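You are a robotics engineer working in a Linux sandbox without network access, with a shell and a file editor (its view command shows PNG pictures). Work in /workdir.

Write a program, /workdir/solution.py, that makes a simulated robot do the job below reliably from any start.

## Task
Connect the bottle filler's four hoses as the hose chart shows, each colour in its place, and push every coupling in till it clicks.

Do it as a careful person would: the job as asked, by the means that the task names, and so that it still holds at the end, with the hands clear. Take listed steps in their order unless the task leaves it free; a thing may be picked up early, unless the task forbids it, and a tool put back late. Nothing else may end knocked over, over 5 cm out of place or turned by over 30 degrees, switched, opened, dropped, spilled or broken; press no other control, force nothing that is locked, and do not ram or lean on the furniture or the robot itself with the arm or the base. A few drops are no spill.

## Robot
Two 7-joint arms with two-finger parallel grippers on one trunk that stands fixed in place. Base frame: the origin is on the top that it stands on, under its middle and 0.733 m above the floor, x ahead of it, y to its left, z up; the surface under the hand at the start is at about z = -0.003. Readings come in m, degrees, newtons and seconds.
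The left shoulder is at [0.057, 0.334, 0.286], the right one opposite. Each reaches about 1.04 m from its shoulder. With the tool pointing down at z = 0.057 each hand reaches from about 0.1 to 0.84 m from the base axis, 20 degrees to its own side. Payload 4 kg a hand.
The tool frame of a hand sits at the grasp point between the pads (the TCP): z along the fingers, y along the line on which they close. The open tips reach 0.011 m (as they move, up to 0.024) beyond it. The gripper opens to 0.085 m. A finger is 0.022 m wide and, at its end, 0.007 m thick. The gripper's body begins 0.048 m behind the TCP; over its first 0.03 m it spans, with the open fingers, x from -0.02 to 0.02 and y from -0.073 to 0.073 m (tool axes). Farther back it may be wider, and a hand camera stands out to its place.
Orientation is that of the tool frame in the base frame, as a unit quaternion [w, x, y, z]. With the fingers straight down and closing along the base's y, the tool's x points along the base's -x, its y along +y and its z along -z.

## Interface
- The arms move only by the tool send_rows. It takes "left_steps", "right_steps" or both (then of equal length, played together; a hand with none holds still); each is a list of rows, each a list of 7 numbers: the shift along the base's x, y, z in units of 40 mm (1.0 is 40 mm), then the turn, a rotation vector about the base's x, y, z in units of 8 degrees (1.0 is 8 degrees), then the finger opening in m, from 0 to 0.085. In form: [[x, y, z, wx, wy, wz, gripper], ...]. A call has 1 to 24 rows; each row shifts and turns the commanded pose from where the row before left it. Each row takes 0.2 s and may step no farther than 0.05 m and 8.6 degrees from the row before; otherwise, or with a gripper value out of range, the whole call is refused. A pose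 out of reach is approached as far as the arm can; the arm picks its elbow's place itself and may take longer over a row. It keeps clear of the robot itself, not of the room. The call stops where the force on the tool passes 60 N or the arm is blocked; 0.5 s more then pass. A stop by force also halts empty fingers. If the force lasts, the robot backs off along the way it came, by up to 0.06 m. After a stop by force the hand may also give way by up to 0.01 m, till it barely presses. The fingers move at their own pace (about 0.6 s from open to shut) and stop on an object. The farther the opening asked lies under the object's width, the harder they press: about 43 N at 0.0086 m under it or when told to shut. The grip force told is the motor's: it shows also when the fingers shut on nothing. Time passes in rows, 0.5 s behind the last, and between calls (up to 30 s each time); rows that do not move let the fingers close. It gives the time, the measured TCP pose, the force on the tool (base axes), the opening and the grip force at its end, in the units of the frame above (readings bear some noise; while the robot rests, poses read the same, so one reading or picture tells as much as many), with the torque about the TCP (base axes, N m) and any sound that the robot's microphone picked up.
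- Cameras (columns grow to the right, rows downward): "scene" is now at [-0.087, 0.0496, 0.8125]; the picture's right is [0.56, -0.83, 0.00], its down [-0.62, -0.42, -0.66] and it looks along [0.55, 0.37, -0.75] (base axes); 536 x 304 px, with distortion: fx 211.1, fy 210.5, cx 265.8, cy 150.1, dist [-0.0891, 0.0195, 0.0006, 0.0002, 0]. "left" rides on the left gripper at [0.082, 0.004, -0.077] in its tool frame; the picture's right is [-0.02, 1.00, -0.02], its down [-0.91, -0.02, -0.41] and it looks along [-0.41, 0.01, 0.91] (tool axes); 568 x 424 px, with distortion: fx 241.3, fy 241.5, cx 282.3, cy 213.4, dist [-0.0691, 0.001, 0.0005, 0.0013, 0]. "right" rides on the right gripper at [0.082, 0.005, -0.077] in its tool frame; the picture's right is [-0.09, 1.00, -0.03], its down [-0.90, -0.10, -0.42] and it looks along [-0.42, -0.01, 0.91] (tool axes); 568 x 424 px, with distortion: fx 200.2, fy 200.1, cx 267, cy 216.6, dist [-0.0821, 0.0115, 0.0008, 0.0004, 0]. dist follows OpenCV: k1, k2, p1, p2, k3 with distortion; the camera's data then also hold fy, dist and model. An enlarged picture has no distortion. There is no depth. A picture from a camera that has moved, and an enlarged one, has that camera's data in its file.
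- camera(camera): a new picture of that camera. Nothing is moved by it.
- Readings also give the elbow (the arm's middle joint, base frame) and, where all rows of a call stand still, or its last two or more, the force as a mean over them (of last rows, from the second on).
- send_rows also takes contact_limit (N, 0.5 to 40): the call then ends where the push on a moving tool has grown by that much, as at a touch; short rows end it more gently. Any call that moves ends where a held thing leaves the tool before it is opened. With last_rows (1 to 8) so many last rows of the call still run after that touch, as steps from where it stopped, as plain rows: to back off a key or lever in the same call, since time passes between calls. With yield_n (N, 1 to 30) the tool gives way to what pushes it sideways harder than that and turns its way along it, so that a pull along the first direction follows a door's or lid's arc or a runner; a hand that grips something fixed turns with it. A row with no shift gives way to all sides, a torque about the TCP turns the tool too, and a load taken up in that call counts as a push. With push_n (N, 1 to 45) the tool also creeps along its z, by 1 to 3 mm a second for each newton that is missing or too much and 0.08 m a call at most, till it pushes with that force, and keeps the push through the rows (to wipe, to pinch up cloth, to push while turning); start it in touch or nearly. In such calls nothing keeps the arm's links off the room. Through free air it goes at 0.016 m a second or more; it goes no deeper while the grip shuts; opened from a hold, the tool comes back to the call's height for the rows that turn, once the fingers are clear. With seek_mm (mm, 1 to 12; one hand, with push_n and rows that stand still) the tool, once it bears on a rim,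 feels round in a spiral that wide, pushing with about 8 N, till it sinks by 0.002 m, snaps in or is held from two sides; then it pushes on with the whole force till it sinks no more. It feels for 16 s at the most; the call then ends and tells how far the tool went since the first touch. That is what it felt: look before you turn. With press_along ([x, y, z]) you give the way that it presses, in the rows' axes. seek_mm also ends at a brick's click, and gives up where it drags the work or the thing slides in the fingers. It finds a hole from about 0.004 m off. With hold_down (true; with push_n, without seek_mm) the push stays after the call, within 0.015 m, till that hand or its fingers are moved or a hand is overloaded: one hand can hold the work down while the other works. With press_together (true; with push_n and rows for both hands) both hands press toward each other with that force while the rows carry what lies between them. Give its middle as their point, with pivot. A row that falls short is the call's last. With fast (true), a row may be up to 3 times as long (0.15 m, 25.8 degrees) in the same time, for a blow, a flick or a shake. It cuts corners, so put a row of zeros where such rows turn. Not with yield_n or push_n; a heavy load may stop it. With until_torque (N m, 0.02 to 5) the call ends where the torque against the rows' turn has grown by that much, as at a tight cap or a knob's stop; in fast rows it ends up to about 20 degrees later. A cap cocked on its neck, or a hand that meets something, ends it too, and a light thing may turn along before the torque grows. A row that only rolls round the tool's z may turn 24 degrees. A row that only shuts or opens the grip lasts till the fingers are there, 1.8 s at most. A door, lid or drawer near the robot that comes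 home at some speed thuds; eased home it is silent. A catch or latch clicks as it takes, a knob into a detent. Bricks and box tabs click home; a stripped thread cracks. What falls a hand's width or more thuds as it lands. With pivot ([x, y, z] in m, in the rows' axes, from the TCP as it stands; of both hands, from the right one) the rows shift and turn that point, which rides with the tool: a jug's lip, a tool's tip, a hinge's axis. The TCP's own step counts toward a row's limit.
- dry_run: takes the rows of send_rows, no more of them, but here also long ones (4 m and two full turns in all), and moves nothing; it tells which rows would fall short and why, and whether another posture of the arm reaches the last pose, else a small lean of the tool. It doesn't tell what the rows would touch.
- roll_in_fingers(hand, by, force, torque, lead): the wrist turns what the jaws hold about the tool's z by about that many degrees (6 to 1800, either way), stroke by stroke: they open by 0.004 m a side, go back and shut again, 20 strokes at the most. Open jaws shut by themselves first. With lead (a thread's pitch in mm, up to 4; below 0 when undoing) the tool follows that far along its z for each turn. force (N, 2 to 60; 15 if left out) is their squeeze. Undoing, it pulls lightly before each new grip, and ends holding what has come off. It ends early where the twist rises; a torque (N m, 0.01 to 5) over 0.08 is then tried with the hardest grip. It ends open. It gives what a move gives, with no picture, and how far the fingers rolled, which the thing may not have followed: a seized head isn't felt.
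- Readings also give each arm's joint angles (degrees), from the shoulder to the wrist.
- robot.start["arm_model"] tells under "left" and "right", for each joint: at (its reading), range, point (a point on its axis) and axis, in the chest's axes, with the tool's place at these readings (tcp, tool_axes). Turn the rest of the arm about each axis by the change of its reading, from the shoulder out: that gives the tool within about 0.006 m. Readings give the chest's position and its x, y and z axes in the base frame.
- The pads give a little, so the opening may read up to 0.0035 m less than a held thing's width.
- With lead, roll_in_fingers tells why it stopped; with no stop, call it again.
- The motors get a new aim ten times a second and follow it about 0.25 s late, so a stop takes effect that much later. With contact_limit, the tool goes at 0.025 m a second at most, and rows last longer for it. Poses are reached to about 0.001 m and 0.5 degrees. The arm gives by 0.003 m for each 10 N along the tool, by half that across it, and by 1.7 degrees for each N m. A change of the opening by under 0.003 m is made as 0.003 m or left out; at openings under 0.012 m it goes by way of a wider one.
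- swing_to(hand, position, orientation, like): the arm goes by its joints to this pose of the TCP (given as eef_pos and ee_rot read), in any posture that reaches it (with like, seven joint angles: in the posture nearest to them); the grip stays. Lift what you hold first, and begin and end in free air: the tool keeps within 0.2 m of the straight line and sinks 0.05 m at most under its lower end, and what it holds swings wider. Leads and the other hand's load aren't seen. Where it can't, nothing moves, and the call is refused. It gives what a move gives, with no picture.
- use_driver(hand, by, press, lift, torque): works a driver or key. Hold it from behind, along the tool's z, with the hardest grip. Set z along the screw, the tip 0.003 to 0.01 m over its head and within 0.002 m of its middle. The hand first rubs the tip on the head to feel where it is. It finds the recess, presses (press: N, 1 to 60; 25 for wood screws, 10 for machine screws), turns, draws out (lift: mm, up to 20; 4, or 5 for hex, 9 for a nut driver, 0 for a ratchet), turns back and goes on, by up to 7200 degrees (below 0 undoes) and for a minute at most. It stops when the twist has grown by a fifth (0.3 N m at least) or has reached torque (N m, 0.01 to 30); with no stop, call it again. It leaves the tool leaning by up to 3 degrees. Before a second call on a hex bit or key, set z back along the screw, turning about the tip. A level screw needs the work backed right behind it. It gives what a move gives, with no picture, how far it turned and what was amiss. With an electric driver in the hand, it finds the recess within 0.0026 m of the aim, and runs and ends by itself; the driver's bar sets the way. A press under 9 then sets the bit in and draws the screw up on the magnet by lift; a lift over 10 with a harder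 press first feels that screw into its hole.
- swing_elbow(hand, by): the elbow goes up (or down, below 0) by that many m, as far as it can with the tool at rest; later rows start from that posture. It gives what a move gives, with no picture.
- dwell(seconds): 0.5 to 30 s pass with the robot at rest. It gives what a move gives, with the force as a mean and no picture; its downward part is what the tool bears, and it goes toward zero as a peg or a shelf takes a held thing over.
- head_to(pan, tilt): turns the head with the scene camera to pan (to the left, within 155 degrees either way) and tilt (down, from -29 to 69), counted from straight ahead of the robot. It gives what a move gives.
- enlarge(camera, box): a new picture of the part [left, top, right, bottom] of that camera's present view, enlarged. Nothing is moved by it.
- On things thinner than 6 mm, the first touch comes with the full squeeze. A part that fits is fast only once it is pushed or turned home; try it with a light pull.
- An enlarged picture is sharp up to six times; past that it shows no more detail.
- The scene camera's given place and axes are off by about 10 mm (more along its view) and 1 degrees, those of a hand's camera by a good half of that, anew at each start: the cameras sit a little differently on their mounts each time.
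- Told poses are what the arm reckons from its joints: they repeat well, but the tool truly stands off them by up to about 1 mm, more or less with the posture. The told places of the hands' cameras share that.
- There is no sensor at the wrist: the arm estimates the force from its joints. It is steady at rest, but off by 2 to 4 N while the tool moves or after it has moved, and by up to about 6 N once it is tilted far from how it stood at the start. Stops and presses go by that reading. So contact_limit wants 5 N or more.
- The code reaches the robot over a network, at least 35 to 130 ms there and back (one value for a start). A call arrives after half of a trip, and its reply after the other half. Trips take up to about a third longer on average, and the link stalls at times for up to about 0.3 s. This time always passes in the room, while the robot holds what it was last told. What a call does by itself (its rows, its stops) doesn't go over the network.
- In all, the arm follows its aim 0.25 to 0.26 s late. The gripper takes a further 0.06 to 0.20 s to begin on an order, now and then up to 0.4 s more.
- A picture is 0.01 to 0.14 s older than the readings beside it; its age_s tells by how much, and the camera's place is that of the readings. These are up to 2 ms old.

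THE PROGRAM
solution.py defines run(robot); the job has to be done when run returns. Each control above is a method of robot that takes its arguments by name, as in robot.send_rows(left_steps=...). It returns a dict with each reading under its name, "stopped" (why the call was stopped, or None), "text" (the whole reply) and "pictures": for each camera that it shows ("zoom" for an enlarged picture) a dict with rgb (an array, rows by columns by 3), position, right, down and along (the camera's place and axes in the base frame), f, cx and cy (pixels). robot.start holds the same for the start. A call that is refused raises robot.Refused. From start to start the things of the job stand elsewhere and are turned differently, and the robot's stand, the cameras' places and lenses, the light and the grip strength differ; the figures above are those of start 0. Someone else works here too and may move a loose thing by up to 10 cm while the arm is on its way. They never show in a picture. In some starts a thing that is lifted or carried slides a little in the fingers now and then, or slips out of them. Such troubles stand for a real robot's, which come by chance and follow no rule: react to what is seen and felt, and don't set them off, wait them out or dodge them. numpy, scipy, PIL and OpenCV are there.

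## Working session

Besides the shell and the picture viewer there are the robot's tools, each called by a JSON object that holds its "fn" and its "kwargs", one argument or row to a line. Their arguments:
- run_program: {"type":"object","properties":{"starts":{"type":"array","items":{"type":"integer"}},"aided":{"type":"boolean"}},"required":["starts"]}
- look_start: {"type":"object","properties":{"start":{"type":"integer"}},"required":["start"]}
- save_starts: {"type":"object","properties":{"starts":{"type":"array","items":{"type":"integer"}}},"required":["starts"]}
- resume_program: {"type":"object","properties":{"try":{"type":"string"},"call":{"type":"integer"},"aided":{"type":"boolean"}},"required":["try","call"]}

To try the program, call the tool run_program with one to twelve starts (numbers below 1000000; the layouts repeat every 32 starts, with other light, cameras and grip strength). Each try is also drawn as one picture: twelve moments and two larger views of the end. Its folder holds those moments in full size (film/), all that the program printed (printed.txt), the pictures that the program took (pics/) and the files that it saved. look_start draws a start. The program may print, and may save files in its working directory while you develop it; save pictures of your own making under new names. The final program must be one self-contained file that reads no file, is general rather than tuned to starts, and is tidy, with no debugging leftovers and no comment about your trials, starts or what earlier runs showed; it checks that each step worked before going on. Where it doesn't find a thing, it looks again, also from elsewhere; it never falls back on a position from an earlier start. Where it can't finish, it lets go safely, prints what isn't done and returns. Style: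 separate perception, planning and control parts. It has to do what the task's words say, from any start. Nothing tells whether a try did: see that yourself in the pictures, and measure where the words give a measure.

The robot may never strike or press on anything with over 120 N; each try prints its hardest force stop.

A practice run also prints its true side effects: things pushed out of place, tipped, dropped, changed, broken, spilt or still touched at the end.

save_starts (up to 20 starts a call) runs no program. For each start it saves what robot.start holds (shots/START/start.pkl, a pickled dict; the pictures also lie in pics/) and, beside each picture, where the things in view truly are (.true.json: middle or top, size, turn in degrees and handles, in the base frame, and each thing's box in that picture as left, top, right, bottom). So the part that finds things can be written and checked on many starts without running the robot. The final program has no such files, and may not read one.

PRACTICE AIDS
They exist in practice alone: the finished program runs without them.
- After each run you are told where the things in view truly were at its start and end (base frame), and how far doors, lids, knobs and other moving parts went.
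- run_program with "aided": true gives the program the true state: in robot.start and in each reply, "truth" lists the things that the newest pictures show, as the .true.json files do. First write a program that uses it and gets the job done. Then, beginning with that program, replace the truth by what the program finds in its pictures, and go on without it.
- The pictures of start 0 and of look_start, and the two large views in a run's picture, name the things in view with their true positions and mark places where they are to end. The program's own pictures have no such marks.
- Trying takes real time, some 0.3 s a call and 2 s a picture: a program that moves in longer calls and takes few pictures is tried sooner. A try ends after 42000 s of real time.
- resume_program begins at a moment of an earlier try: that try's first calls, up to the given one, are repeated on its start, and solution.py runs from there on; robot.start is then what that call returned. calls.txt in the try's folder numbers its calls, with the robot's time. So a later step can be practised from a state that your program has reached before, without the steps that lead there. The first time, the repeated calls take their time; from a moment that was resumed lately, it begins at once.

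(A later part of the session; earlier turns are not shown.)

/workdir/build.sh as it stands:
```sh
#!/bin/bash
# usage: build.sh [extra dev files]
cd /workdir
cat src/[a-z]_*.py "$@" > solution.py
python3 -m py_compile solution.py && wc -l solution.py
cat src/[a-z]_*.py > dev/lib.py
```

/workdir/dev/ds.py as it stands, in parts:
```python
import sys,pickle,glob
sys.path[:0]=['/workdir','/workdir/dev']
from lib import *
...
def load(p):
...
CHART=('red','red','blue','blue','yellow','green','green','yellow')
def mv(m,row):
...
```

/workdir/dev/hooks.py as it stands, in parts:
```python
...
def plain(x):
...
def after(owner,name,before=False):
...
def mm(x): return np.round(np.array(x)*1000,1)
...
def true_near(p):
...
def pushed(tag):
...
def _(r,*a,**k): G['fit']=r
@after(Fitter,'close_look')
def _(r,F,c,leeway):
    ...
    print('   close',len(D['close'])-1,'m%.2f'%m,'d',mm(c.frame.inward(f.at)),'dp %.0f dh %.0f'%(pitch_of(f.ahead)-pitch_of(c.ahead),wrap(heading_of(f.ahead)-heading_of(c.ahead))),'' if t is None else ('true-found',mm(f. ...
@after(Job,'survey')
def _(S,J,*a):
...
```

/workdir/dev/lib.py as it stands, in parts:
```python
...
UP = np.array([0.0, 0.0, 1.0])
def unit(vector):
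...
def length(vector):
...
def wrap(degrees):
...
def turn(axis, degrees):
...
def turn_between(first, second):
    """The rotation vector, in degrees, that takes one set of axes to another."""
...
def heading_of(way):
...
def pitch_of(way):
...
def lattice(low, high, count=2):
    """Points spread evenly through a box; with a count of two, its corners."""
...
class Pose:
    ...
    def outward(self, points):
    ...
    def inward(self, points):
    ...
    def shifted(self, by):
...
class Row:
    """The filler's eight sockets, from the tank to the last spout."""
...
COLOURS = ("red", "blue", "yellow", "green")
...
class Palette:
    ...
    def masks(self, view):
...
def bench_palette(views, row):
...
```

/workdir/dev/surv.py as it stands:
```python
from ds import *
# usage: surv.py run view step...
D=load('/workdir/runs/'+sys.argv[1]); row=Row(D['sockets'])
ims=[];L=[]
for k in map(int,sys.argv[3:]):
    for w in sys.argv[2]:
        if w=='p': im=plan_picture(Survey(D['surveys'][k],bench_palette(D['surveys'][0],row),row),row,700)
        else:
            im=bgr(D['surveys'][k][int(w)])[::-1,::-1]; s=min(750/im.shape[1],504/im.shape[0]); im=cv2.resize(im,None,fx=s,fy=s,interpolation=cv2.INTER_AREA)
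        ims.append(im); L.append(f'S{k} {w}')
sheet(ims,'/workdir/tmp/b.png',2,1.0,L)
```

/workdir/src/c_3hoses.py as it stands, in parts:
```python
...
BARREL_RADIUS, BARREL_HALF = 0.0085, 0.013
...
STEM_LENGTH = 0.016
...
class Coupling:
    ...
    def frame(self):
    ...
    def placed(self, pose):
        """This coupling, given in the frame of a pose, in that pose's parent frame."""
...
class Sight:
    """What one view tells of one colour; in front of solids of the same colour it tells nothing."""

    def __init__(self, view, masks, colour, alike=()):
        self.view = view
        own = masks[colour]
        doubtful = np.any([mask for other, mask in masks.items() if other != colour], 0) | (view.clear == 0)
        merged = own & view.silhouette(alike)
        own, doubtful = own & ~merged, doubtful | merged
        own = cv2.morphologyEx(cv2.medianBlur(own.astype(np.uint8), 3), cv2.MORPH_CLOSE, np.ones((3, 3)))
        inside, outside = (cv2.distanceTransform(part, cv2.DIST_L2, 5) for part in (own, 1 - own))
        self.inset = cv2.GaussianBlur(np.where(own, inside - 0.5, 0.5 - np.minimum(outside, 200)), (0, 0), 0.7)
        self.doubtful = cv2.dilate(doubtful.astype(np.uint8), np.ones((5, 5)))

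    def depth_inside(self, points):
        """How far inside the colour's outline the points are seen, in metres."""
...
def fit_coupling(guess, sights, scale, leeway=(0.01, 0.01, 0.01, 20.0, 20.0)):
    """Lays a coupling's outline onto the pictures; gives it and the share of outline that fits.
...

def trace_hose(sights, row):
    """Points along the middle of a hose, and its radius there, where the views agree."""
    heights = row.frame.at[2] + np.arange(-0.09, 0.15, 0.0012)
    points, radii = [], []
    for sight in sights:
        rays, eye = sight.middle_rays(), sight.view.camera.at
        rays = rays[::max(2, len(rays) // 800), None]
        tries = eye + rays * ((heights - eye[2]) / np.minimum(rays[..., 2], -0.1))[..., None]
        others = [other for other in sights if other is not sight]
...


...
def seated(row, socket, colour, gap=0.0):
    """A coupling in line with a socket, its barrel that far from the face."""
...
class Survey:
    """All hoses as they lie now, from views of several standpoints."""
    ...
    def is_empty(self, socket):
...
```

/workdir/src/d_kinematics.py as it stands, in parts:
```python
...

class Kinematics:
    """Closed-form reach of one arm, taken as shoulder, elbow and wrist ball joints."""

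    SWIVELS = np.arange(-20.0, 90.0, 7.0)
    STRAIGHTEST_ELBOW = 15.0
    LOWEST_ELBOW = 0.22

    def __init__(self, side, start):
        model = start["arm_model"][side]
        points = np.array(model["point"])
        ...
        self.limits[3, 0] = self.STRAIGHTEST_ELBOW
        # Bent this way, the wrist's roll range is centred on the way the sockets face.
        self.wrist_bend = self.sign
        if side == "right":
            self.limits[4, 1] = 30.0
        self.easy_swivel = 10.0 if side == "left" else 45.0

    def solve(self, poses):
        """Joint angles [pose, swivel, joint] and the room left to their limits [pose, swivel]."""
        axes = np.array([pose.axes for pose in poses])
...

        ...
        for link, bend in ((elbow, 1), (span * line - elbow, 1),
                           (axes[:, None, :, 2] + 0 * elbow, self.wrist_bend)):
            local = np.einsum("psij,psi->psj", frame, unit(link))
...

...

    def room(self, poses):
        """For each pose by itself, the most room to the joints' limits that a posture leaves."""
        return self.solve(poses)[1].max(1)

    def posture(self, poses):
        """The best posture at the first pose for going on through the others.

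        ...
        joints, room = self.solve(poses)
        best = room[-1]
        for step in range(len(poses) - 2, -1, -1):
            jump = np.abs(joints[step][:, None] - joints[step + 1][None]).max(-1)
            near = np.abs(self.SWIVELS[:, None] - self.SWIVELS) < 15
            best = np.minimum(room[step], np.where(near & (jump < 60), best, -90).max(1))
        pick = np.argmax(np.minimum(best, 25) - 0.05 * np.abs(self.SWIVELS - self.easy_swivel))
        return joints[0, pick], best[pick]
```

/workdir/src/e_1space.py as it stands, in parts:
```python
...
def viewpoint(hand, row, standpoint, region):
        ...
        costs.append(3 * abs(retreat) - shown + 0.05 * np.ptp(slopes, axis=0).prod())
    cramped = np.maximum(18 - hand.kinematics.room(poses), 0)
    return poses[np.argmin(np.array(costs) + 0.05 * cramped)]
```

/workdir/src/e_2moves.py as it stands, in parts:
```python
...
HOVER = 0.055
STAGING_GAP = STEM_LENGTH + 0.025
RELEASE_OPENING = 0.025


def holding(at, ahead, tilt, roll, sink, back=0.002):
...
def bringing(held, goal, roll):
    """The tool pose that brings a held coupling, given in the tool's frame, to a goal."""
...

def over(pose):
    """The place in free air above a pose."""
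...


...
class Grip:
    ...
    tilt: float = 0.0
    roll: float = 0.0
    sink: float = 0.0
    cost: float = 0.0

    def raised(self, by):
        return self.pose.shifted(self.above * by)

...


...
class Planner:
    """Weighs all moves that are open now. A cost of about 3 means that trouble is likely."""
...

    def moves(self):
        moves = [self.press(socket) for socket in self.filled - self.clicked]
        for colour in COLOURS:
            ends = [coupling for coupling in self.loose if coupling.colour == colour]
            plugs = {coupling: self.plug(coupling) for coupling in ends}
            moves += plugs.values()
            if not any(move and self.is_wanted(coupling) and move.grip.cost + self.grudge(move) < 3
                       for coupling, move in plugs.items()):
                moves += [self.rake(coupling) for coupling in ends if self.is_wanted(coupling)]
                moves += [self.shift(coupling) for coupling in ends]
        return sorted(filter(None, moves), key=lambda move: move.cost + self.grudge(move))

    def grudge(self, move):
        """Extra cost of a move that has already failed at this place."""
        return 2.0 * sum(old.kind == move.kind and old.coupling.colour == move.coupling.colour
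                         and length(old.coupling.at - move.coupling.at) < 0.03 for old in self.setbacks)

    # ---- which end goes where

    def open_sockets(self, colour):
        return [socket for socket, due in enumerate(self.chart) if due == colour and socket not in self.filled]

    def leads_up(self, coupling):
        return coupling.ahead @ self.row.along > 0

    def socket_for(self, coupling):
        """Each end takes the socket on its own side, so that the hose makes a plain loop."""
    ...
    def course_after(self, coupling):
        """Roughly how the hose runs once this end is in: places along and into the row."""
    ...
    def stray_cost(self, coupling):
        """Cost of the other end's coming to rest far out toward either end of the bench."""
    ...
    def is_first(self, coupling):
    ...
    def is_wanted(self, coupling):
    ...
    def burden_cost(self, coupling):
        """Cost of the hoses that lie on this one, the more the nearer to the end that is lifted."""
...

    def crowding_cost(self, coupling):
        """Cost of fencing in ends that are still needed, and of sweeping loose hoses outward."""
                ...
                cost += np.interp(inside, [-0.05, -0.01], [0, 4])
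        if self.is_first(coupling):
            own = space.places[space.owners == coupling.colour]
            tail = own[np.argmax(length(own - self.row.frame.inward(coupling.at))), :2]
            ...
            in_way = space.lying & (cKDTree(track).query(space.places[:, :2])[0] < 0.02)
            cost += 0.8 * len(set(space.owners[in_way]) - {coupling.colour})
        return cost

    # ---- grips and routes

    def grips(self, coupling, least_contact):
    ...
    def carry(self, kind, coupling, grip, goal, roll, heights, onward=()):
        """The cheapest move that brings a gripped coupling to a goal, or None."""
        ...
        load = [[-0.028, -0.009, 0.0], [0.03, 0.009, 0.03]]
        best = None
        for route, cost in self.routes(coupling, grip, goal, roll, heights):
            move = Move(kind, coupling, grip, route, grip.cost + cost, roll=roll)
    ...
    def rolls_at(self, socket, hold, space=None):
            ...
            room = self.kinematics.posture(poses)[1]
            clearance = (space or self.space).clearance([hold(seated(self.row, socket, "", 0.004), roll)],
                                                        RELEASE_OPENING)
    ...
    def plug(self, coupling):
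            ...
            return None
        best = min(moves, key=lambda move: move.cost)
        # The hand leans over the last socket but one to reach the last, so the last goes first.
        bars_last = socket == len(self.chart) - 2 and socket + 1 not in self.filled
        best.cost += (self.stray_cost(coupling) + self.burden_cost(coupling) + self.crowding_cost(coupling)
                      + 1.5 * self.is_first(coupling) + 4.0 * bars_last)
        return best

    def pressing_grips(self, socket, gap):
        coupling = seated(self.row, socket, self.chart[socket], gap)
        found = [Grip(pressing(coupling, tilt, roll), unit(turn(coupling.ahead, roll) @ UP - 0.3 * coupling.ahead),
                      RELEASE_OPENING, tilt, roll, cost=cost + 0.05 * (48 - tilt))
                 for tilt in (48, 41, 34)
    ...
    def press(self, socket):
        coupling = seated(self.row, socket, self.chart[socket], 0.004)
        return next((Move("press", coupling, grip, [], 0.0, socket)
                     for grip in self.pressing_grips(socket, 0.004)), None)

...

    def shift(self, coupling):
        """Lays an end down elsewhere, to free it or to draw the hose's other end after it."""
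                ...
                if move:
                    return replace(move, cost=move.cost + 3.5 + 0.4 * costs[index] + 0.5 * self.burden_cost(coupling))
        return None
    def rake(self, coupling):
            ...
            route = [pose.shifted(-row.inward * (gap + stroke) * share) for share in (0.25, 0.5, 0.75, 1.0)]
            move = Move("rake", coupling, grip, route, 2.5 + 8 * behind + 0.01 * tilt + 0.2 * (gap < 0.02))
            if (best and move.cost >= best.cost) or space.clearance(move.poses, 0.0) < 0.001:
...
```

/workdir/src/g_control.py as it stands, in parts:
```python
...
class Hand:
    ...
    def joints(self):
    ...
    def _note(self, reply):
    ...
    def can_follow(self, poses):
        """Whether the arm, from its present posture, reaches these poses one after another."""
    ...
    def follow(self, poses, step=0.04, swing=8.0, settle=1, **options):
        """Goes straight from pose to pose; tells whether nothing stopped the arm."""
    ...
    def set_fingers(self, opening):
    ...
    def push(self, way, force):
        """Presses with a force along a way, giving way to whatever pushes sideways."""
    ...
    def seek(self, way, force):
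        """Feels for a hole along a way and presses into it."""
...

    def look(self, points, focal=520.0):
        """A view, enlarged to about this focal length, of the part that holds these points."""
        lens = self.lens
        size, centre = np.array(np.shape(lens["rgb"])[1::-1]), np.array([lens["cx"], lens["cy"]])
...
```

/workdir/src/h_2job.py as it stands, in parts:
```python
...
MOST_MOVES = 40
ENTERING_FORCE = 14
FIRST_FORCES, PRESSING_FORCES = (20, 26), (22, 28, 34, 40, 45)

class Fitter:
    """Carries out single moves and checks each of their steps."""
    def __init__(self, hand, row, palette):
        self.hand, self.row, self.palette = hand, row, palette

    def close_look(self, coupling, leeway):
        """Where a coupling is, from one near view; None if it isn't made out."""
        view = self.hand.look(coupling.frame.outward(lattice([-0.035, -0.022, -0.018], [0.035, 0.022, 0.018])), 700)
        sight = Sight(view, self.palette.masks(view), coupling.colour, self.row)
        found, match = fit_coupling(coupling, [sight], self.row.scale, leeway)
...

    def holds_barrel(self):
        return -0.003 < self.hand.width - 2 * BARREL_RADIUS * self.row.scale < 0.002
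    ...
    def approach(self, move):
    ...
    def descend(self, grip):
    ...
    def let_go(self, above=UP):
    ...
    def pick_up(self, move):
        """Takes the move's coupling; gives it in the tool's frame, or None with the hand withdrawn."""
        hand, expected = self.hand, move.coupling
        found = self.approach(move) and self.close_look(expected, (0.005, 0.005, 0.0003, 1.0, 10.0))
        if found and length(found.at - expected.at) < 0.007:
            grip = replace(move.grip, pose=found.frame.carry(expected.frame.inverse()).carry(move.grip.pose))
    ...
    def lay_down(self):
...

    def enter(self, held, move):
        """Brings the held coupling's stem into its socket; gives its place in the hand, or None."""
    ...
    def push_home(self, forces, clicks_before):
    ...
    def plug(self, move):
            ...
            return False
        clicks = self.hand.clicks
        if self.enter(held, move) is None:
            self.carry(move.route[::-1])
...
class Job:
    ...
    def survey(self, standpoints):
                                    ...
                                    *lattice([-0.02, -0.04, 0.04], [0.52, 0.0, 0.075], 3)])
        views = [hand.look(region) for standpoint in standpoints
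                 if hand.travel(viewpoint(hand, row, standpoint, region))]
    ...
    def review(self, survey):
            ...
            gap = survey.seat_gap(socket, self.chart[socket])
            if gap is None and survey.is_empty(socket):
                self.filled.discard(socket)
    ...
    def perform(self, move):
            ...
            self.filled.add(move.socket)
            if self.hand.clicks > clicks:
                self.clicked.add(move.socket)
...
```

View /workdir/tmp/a.png

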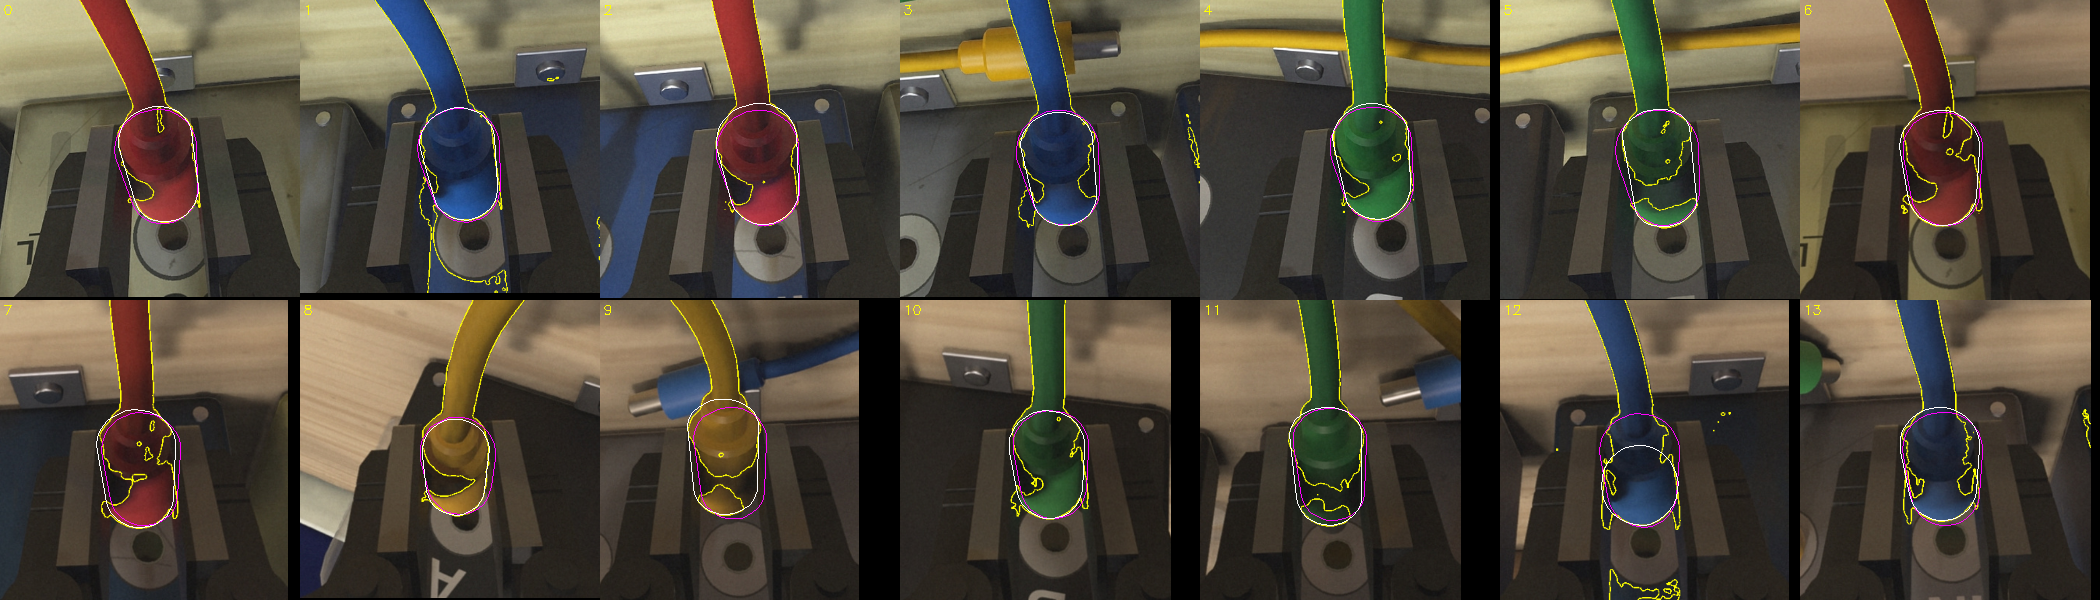

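```bash
cd /workdir
python3 - <<'E'
def sub(p,pairs):
    s=open(p).read()
    for a,b in pairs:
        assert s.count(a)==1,(p,a,s.count(a))
        s=s.replace(a,b)
    open(p,'w').write(s)
open('dev/ed.py','w').write('''def sub(p,*pairs):
    p='/workdir/'+p; s=open(p).read()
    for a,b in zip(pairs[::2],pairs[1::2]):
        assert s.count(a)==1,(p,a,s.count(a))
        s=s.replace(a,b)
    open(p,'w').write(s)
def between(p,a,b,new):
    """replace from the start of a up to (not including) b"""
    p='/workdir/'+p; s=open(p).read()
    assert s.count(a)==1,(p,a,s.count(a))
    i=s.index(a); j=s.index(b,i+1) if b else len(s)
    open(p,'w').write(s[:i]+new+s[j:])
''')
E
cat > tmp/e.py <<'E'
import sys; sys.path.insert(0,'/workdir/dev')
from ed import *
sub('src/c_3hoses.py','''def trace_hose(''','''def nose_rise(coupling, above, sight, scale):
    """How far along `above` a barrel's upper front edge is seen from where it should be, or None."""
    rises = np.arange(-0.01, 0.01, 0.0002)
    edge = coupling.at + scale * (BARREL_HALF * coupling.ahead + (BARREL_RADIUS - 0.0004) * above)
    inside = sight.depth_inside(edge + rises[:, None] * above)
    borders = np.flatnonzero((inside[:-12] > 0) & (inside[1:-11] <= 0) & (inside[12:] < -0.001))
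    return rises[borders[-1]] if len(borders) else None


def trace_hose(''')
between('src/d_kinematics.py','class Kinematics','    def __init__','''class Kinematics:
    """Closed-form reach of one arm, taken as shoulder, elbow and wrist ball joints."""

    # The postures that are tried: the elbow's swivel, and the wrist bent the usual way (1) or over (-1).
    SWIVELS, BENDS = np.array(list(itertools.product(np.arange(-20.0, 90.0, 7.0), (1, -1)))).T
    STRAIGHTEST_ELBOW = 15.0
    LOWEST_ELBOW = 0.22

''')
between('src/d_kinematics.py',"        # Bent this way",'    def solve','''        if side == "right":
            self.limits[4, 1] = 120.0
        easy_swivel = 10.0 if side == "left" else 45.0
        self.unease = 0.05 * np.abs(self.SWIVELS - easy_swivel) + 17 * (self.BENDS < 0)

''')
sub('src/d_kinematics.py','[pose, swivel, joint] and the room left to their limits [pose, swivel]','[pose, posture, joint] and the room left to their limits [pose, posture]',
 'self.wrist_bend)):','self.sign * self.BENDS)):',
 '''        best = room[-1]
''','''        near = np.abs(self.SWIVELS[:, None] - self.SWIVELS) < 15
        best = room[-1]
''','''            near = np.abs(self.SWIVELS[:, None] - self.SWIVELS) < 15
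            best =''','''            best =''',
 '0.05 * np.abs(self.SWIVELS - self.easy_swivel))','self.unease)',
 'return self.solve(poses)[1].max(1)','return self.solve(poses)[1][:, self.BENDS >= least_bend].max(1)',
 'def room(self, poses):','def room(self, poses, least_bend=-1):')
sub('src/e_1space.py','hand.kinematics.room(poses)','hand.kinematics.room(poses, least_bend=1)')
sub('src/g_control.py','''    def look(self, points, focal=520.0):
        """A view, enlarged to about this focal length, of the part that holds these points."""
''','''    def come_to_rest(self):
        for _ in range(6):
            before = self.pose
            self._note(self.robot.dwell(seconds=0.5))
            if length(self.pose.at - before.at) < 0.0004 and length(turn_between(before.axes, self.pose.axes)) < 0.2:
                return

    def look(self, points, focal=520.0):
        """A view, enlarged to about this focal length, of the part that holds these points."""
        self.come_to_rest()
''')

between('src/e_2moves.py','    def moves(self)','    def grudge','''    def moves(self):
        options = {colour: self.options(colour) for colour in COLOURS}
        needed = [coupling for coupling in self.loose
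                  if all(move.coupling is coupling for move in options[coupling.colour][:1])]
        moves = [replace(move, cost=move.cost + (move.kind == "plug") * self.crowding_cost(move.coupling, needed))
                 for move in itertools.chain(*options.values())]
        presses = filter(None, (self.press(socket) for socket in self.filled - self.clicked))
        return self.ranked([*presses, *moves])

    def options(self, colour):
        """What can be done with one hose: plug an end in or, where that is hard, make it easier."""
        ends = [coupling for coupling in self.loose if coupling.colour == colour]
        moves = list(filter(None, map(self.plug, ends)))
        wanted = [move for move in moves if self.is_wanted(move.coupling)]
        if not any(move.grip.cost + self.grudge(move) < 3 for move in wanted):
            # An end that is merely hemmed in by other hoses may come free as those are plugged in.
            moves += [replace(move, cost=move.cost + 3.0 * bool(wanted))
                      for move in filter(None, [*map(self.rake, ends), *map(self.shift, ends)])]
        return self.ranked(moves)

    def ranked(self, moves):
        return sorted(moves, key=lambda move: move.cost + self.grudge(move))

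''')
between('src/e_2moves.py','    def crowding_cost','        if self.is_first(coupling):\n            own','''    def crowding_cost(self, coupling, needed):
        """Cost of fencing in sockets and ends that are still needed, and of sweeping loose hoses outward."""
        space, course, socket = self.space, self.course_after(coupling), self.socket_for(coupling)
        # The hand leans over the last socket but one to reach the last, so the last goes first.
        cost = 3.0 * (socket == len(self.chart) - 2 and socket + 1 not in self.filled)
        for other in needed:
            place = self.row.frame.inward(other.at)[:2]
            outside = length(course - place).min() if self.is_first(coupling) else -cv2.pointPolygonTest(
                np.float32(course * 1000), (place * 1000).tolist(), True) / 1000
            cost += (other.colour != coupling.colour) * np.interp(outside, [0.01, 0.05], [4, 0])
''')
sub('src/e_2moves.py','''            cost += 0.8 * len(set(space.owners[in_way]) - {coupling.colour})
''','''            cost += 0.8 * len(set(space.owners[in_way]) - {coupling.colour})
        else:
            first, last = np.flatnonzero(np.array(self.chart) == coupling.colour)
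            cost += 1.5 * len(set(range(first + 1, last)) - self.filled)
''','''        # The hand leans over the last socket but one to reach the last, so the last goes first.
        bars_last = socket == len(self.chart) - 2 and socket + 1 not in self.filled
        best.cost += (self.stray_cost(coupling) + self.burden_cost(coupling) + self.crowding_cost(coupling)
                      + 1.5 * self.is_first(coupling) + 4.0 * bars_last)
''','''        best.cost += self.stray_cost(coupling) + self.burden_cost(coupling) + 1.5 * self.is_first(coupling)
''','move.cost + 3.5 + 0.4 * costs[index]','move.cost + 1.2 + 0.4 * costs[index]',
'2.5 + 8 * behind + 0.01 * tilt + 0.2 * (gap < 0.02))','base_cost + 8 * behind + 0.01 * tilt + 0.2 * (gap < 0.02))',
'''        best = None
        for behind''','''        best, base_cost = None, 0.6 if self.is_wanted(coupling) else 2.5
        for behind''',
'STAGING_GAP = STEM_LENGTH + 0.025','STAGING_GAP = STEM_LENGTH + 0.022',
'''    roll: float = 0.0

    @property
    def entry''','''    roll: float = 0.0
    regrips: tuple = ()

    @property
    def entry''',
'''        best = min(moves, key=lambda move: move.cost)
''','''        best = min(moves, key=lambda move: move.cost)
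        best.regrips = sorted(self.pressing_grips(socket), key=lambda grip: grip.cost + 0.02 * abs(grip.roll - best.roll))
''','def pressing_grips(self, socket, gap):','def pressing_grips(self, socket):','self.chart[socket], gap)','self.chart[socket], CATCH_GAP)',
'self.chart[socket], 0.004)','self.chart[socket], CATCH_GAP)','self.pressing_grips(socket, 0.004)','self.pressing_grips(socket)','"", 0.004), roll)]','"", CATCH_GAP), roll)]',
'RELEASE_OPENING = 0.025\n','RELEASE_OPENING = 0.025\nCATCH_GAP = 0.004\n')

between('src/h_2job.py','    def close_look','    def holds_barrel','''    def close_sight(self, coupling):
        view = self.hand.look(coupling.frame.outward(lattice([-0.035, -0.022, -0.018], [0.035, 0.022, 0.018])), 700)
        return Sight(view, self.palette.masks(view), coupling.colour)

    def confirm(self, expected):
        """A lying coupling's exact place, seen from just above it; None if it isn't there any more."""
        found, match = fit_coupling(expected, [self.close_sight(expected)], self.row.scale,
                                    (0.005, 0.005, 0.0003, 1.0, 10.0))
        return found if match > 0.6 and length(found.at - expected.at) < 0.007 else None

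    def check_hold(self, held):
        """The held coupling in the tool's frame, after any small slip; None if it has slipped far."""
        pose, above = self.hand.pose, np.cross(held.ahead, [0, 1, 0])
        rise = nose_rise(held.placed(pose), pose.axes @ above, self.close_sight(held.placed(pose)), self.row.scale)
        if rise is None or abs(rise) > 0.007:
            return None
        return replace(held, at=held.at + above * (rise - np.clip(rise, -0.0006, 0.0006)))

''')
sub('src/h_2job.py','''self.close_look(expected, (0.005, 0.005, 0.0003, 1.0, 10.0))
        if found and length(found.at - expected.at) < 0.007:''','''self.confirm(expected)
        if found:''','hand.look(region)','hand.look(region, 480)',
'ENTERING_FORCE = 14\nFIRST_FORCES, PRESSING_FORCES = (20, 26), (22, 28, 34, 40, 45)','ENTERING_FORCE = 16\nFIRST_FORCES, PRESSING_FORCES = (21, 26), (24, 30, 35, 40, 45)')
between('src/h_2job.py','    def enter(','    def shift(','''    def push_home(self, forces):
        """Pushes harder and harder until the coupling clicks."""
        for force in forces:
            if self.has_clicked() or not self.hand.push(self.row.inward, force):
                break
        self.hand.come_to_rest()

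    def insert(self, gripped, move):
        """Brings the held coupling so deep into its socket that it stays there."""
        hand, row = self.hand, self.row
        for _ in range(2):
            held = self.check_hold(gripped)
            if held is None:
                return False
            for gap in (0.012, 0.003):
                goal = seated(row, move.socket, held.colour, STEM_LENGTH * row.scale + gap)
                hand.follow([bringing(held, goal, move.roll)], step=0.008)
            self.clicks_before = hand.clicks
            hand.seek(row.inward, ENTERING_FORCE)
            if self.gap(held, move.socket) < 0.85 * STEM_LENGTH * row.scale:
                self.push_home(FIRST_FORCES)
            if self.has_clicked() or self.gap(held, move.socket) < 2 * CATCH_GAP:
                return True
            if not self.carry([hand.pose.shifted(-0.015 * row.inward), move.route[-1]]):
                return False
        return False

    def press_with(self, grip):
        if self.hand.set_fingers(0.0) and self.holds_barrel():
            self.push_home(PRESSING_FORCES)
        self.let_go(grip.above)

    def plug(self, move):
        hand, held = self.hand, self.pick_up(move)
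        if held is None:
            return False
        if not self.carry(move.route):
            self.let_go()
            return False
        if not self.insert(held, move):
            self.carry(move.route[::-1])
            self.lay_down()
            return False
        hand.set_fingers(RELEASE_OPENING)
        for grip in move.regrips:
            if not self.has_clicked() and hand.can_follow([grip.pose]):
                hand.follow([grip.pose], step=0.005, swing=5.0)
                hand.follow([grip.pose])
                self.press_with(grip)
                return True
        self.let_go(leaving(self.row, move.roll))
        return True

    def press(self, move):
        if self.approach(move) and self.descend(move.grip):
            self.press_with(move.grip)
        else:
            self.let_go(move.grip.above)
        return self.has_clicked()

''')
sub('src/h_2job.py','''        self.hand, self.row, self.palette = hand, row, palette
''','''        self.hand, self.row, self.palette = hand, row, palette
        self.clicks_before = hand.clicks

    def has_clicked(self):
        return self.hand.clicks > self.clicks_before
''','''        clicks = self.hand.clicks
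        if not getattr(Fitter(self.hand, self.row, self.palette), move.kind)(move):''','''        fitter = Fitter(self.hand, self.row, self.palette)
        if not getattr(fitter, move.kind)(move):''','if self.hand.clicks > clicks:','if fitter.has_clicked():',
'if gap is None and survey.is_empty(socket):','if (gap is None or gap > STEM_LENGTH) and survey.is_empty(socket):')
sub('src/e_2moves.py','''unit(turn(coupling.ahead, roll) @ UP - 0.3 * coupling.ahead),
                      RELEASE_OPENING, tilt, roll, cost=cost + 0.05 * (48 - tilt))''','''leaving(self.row, roll), RELEASE_OPENING, tilt, roll,
                      cost=cost + 0.05 * (48 - tilt))''','''def over(pose):''','''def leaving(row, roll):
    """The way out for open fingers round a coupling in its socket."""
    return unit(turn(row.inward, roll) @ UP - 0.3 * row.inward)


def over(pose):''')
between('dev/hooks.py',"@after(Fitter,'close_look')","@after(Job,'survey')",'''@after(Fitter,'confirm')
def _(r,F,c):
    f,m=G['fit']; t=true_near(f.at)
    D['close'].append(plain(dict(view=G['view'],guess=c,found=f,match=m,true=t,tool=F.hand.pose,width=F.hand.width,step=len(D['surveys'])-1)))
    print('   close',len(D['close'])-1,'m%.2f'%m,'d',mm(c.frame.inward(f.at)),'dp %.0f dh %.0f'%(pitch_of(f.ahead)-pitch_of(c.ahead),wrap(heading_of(f.ahead)-heading_of(c.ahead))),'' if t is None else f"true-found {mm(f.frame.inward(t)-[0.002,0,0])}")
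@after(None,'nose_rise')
def _(r,c,above,sight,scale):
    t=true_near(c.at); h=G['hand']
    D['close'].append(plain(dict(view=G['view'],guess=c,found=replace(c,at=c.at+above*(r or 0)),match=(r or 0)*1000,true=t,tool=h.pose,width=h.width,step=len(D['surveys'])-1)))
    print('   nose',len(D['close'])-1,None if r is None else mm(r),'w',mm(h.width),'' if t is None else f"true-guess {mm(c.frame.inward(t)-[0.002,0,0])}")
@after(Hand,'seek',True)
def _(h,way,force): pushed('pre')(0,h,way,0)
@after(Hand,'seek')
def _(r,h,*a):
    if 'seektext' not in G: G['seektext']=1; print('   TEXT',h.reading['text'][:900].replace('\\n',' / '))
@after(Fitter,'gap')
def _(r,*a): print('   gap',mm(r))
''')
E
python3 tmp/e.py && ./build.sh dev/hooks.py && cat > dev/plans.py <<'E'
from ds import *
import time
# usage: plans.py run step...
st=pickle.load(open('/workdir/shots/0/start.pkl','rb'))
def planner(run,k):
    D=load('/workdir/runs/'+run); row=Row(D['sockets'])
    V=D['surveys'] if 'surveys' in D else [D['survey']]
    S=Survey(V[k],bench_palette(V[0],row),row); s=D['states'][k] if 'states' in D else dict(filled=set(),clicked=set())
    return Planner(Kinematics(D['side'],st),row,CHART,S,s['filled'],s['clicked'],[]),S,row
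if __name__=='__main__':
  for run in sorted(glob.glob('/workdir/runs/'+sys.argv[1])):
    for k in map(int,sys.argv[2:]):
        try: P,S,row=planner(run.split('/')[-1],k)
        except KeyError: continue
        t=time.time(); M=P.moves()
        print(run[-3:],k,'%.1fs'%(time.time()-t),' | '.join(mv(m,row)+('*' if P.kinematics.posture(m.poses)[0][5]*P.kinematics.sign<0 else '')+(str(np.rint(row.frame.inward(m.route[-1].at)[:2]*100).astype(int)) if m.kind=='shift' else '') for m in M[:5]))
E
python3 dev/plans.py 016_start0 0 4 6; python3 dev/plans.py 016_start171 0 1 2 4 7 8; python3 dev/plans.py '01[45]*' 0
```

```text
1752 solution.py
rt0 0 3.2s plug blue(9,-15)>2 c1.5 g0.0 t25 r0/0 | plug red(6,-22)>0 c5.2 g0.0 t25 r0/0 | rake yellow(25,-4)>-1 c6.2 g0.0 t0.0 r0.0/0.0 | plug green(32,-7)>6 c6.4 g0.2 t25 r7/-12 | plug blue(44,-17)>3 c13.7 g0.0 t25 r0/0
rt0 4 2.1s plug blue(41,-21)>3 c4.0 g0.0 t25 r0/0 | rake yellow(25,-4)>-1 c6.1 g0.0 t0.0 r0.0/0.0 | plug green(32,-7)>6 c8.3 g0.4 t17 r7/-12
rt0 6 1.7s rake yellow(25,-4)>-1 c5.7 g0.0 t0.0 r0.0/0.0 | plug green(32,-7)>6 c9.1 g0.2 t25 r7/-12
171 0 2.4s plug red(7,-24)>0 c1.5 g0.0 t25 r0/0 | plug blue(-4,-13)>2 c3.9 g0.0 t25 r0/0 | plug green(38,-16)>6 c5.5 g0.0 t25 r0/-12 | plug yellow(53,-11)>7 c6.3 g0.1 t32 r0/-24 | plug yellow(18,-12)>4 c9.1 g0.2 t25 r0/0
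171 1 2.4s plug red(18,-30)>1 c0.0 g0.0 t25 r0/0 | plug yellow(53,-11)>7 c5.6 g0.1 t32 r0/-24 | plug green(38,-16)>6 c6.5 g0.0 t25 r0/-12 | plug blue(-4,-13)>2 c6.5 g0.0 t25 r0/0 | plug yellow(18,-12)>4 c9.1 g0.2 t25 r0/0
171 2 2.0s plug green(38,-16)>6 c4.7 g0.0 t25 r0/-12 | plug yellow(53,-11)>7 c5.6 g0.1 t32 r0/-24 | plug blue(-4,-13)>2 c6.7 g0.0 t25 r0/0 | plug yellow(18,-12)>4 c9.1 g0.2 t25 r0/0
171 4 1.3s plug green(38,-17)>6 c4.0 g2.3 t25 r7/-12 | plug yellow(24,-15)>4 c8.0 g1.7 t17 r14/0 | plug blue(-4,-13)>2 c10.7 g0.0 t25 r0/0
171 7 1.2s plug green(36,-35)>5 c1.2 g0.2 t17 r0/0* | plug blue(-3,-13)>2 c6.9 g0.0 t25 r0/0
171 8 0.9s plug green(25,-29)>5 c0.3 g0.0 t25 r0/0* | plug blue(-4,-13)>2 c6.9 g0.0 t25 r0/0
161 0 3.4s rake green(38,-6)>-1 c1.4 g0.0 t0.0 r0.0/0.0 | shift yellow(21,-14)>-1 c1.5 g0.2 t17 r0/0[ 15 -14] | shift green(38,-6)>-1 c3.1 g1.1 t8 r21/21[43 -9] | plug yellow(21,-14)>4 c5.5 g0.2 t17 r0/0 | plug red(-7,-16)>0 c5.7 g0.0 t25 r0/0
162 0 3.7s rake green(42,-3)>-1 c1.3 g0.0 t0.0 r0.0/0.0 | plug blue(-5,-17)>2 c1.6 g0.1 t32 r0/0 | plug red(7,-23)>0 c1.9 g0.0 t25 r0/12 | plug yellow(48,-19)>7 c2.4 g0.0 t25 r0/-6 | shift green(7,-5)>-1 c2.5 g0.9 t8 r-21/-21[  5 -13]
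179 0 2.2s plug red(8,-22)>0 c2.3 g0.0 t25 r0/0 | plug yellow(33,-10)>7 c3.4 g0.0 t25 r0/-18 | shift green(28,-18)>-1 c4.3 g0.0 t25 r0/0[ 53 -25] | plug yellow(-2,-14)>4 c5.2 g0.0 t25 r0/0 | plug blue(1,-17)>2 c7.4 g0.0 t25 r0/0
189 0 2.1s plug yellow(35,-16)>7 c4.2 g0.1 t32 r0/-12 | plug blue(9,-18)>2 c6.3 g2.9 t25 r-7/0 | plug blue(44,-24)>3 c7.5 g0.0 t25 r0/0 | plug red(-1,-11)>0 c8.0 g0.0 t25 r0/12 | plug green(40,-10)>6 c13.4 g0.0 t25 r0/0
163 0 4.2s rake green(44,-5)>-1 c1.3 g0.0 t0.0 r0.0/0.0 | shift yellow(19,-14)>-1 c1.4 g0.0 t25 r0/0[ 15 -14] | shift green(9,-6)>-1 c1.8 g0.4 t25 r-14/-14[  5 -10] | rake green(9,-6)>-1 c3.3 g0.0 t0.0 r0.0/0.0 | plug red(4,-16)>0 c3.5 g0.0 t25 r0/0
167 0 2.6s rake yellow(52,-3)>-1 c1.5 g0.0 t0.0 r0.0/0.0 | shift blue(36,-21)>-1 c2.0 g0.0 t25 r0/0[ 48 -14] | shift yellow(17,-5)>-1 c2.6 g1.1 t8 r-21/-21[  5 -19] | rake yellow(17,-5)>-1 c3.2 g0.0 t0.0 r0.0/0.0 | plug red(-5,-24)>0 c4.3 g0.0 t25 r0/0
169 0 2.4s plug red(-4,-28)>0 c2.3 g0.0 t25 r0/0 | plug yellow(49,-18)>7 c3.3 g0.0 t25 r0/-12 | plug blue(5,-23)>2 c4.3 g0.2 t25 r0/0 | plug yellow(16,-13)>4 c4.9 g0.0 t25 r0/0 | plug blue(40,-22)>3 c6.3 g0.0 t25 r0/0
171 0 2.0s plug red(7,-24)>0 c1.5 g0.0 t25 r0/0 | plug blue(-3,-13)>2 c3.9 g0.0 t25 r0/0 | plug green(38,-16)>6 c5.5 g0.0 t25 r0/-12 | plug yellow(53,-11)>7 c6.4 g0.1 t32 r0/-24 | plug yellow(18,-12)>4 c9.1 g0.2 t25 r0/0
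175 0 2.2s plug blue(8,-19)>2 c1.5 g0.0 t25 r0/0 | plug red(-2,-25)>0 c4.2 g0.0 t25 r0/0 | plug blue(42,-24)>3 c7.0 g0.0 t25 r0/0 | plug yellow(39,-11)>7 c7.1 g0.2 t25 r7/-12 | plug green(40,-6)>6 c9.3 g0.0 t25 r0/0
178 0 2.3s plug blue(4,-17)>2 c3.2 g0.0 t25 r0/0 | plug red(-5,-31)>0 c4.3 g0.1 t32 r0/18 | plug blue(38,-26)>3 c6.7 g0.0 t25 r0/0 | plug green(45,-10)>6 c6.9 g0.0 t25 r0/0 | plug yellow(2,-11)>4 c7.0 g0.0 t25 r0/0
183 0 3.6s plug red(-5,-28)>0 c1.5 g0.0 t25 r0/0 | rake yellow(36,-1)>-1 c2.1 g0.0 t0.0 r0.0/0.0 | shift blue(35,-16)>-1 c4.4 g0.0 t25 r0/0[ 43 -18] | shift yellow(1,-10)>-1 c5.3 g3.4 t32 r7/7[  5 -19] | plug blue(35,-16)>3 c5.6 g0.0 t25 r0/0
188 0 2.5s rake yellow(56,-5)>-1 c1.3 g0.0 t0.0 r0.0/0.0 | plug blue(6,-17)>2 c1.5 g0.0 t25 r0/0 | shift yellow(22,-10)>-1 c1.7 g0.2 t17 r0/0[ 15 -14] | plug red(1,-23)>0 c4.2 g0.0 t25 r0/0 | plug green(32,-14)>6 c6.3 g0.0 t25 r0/-12
190 0 3.3s shift yellow(16,-9)>-1 c1.5 g0.2 t25 r-7/-7[ 15 -14] | shift yellow(51,-12)>-1 c1.7 g0.1 t32 r0/0[48 -8] | shift green(7,-13)>-1 c1.7 g0.0 t25 r0/0[ 10 -22] | rake green(40,-3)>-1 c2.0 g0.0 t0.0 r0.0/0.0 | plug blue(4,-19)>2 c3.9 g0.0 t25 r0/0
```

```bash
cd /workdir && cat > tmp/e.py <<'E'
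import sys; sys.path.insert(0,'/workdir/dev')
from ed import *
sub('src/e_2moves.py','np.interp(outside, [0.01, 0.05], [4, 0])','np.interp(outside, [0.01, 0.05], [weight, 0])',
'        for other in needed:\n','        weight = 2.0 if self.is_first(coupling) else 4.0\n        for other in needed:\n')
E
python3 tmp/e.py; ./build.sh dev/hooks.py; cat > dev/sum.sh <<'E'
#!/bin/bash
# usage: sum.sh NNN
for d in $(ls -dv /workdir/runs/$1_*); do echo "== ${d##*/} $(grep -h '^HIST' $d/log.txt | cut -c6-) :: $(grep -h -e '^All four' -e '^Stopped' -e 'Error' $d/log.txt | cut -c1-${2:-8}| sed 's/All four/OK/')"; grep -h -e STOP -e TRAVEL -e SWING -e CANNOT $d/log.txt | grep -v -e 'sank and bears' -e 'snapped' | sed -e 's/; the commanded pose[^[]*/ /' -e 's/stopped in row//' -e 's/(right hand)//' | cut -c1-170 | head -${3:-5}; done
E
chmod +x dev/sum.sh
```

```text
1753 solution.py
```

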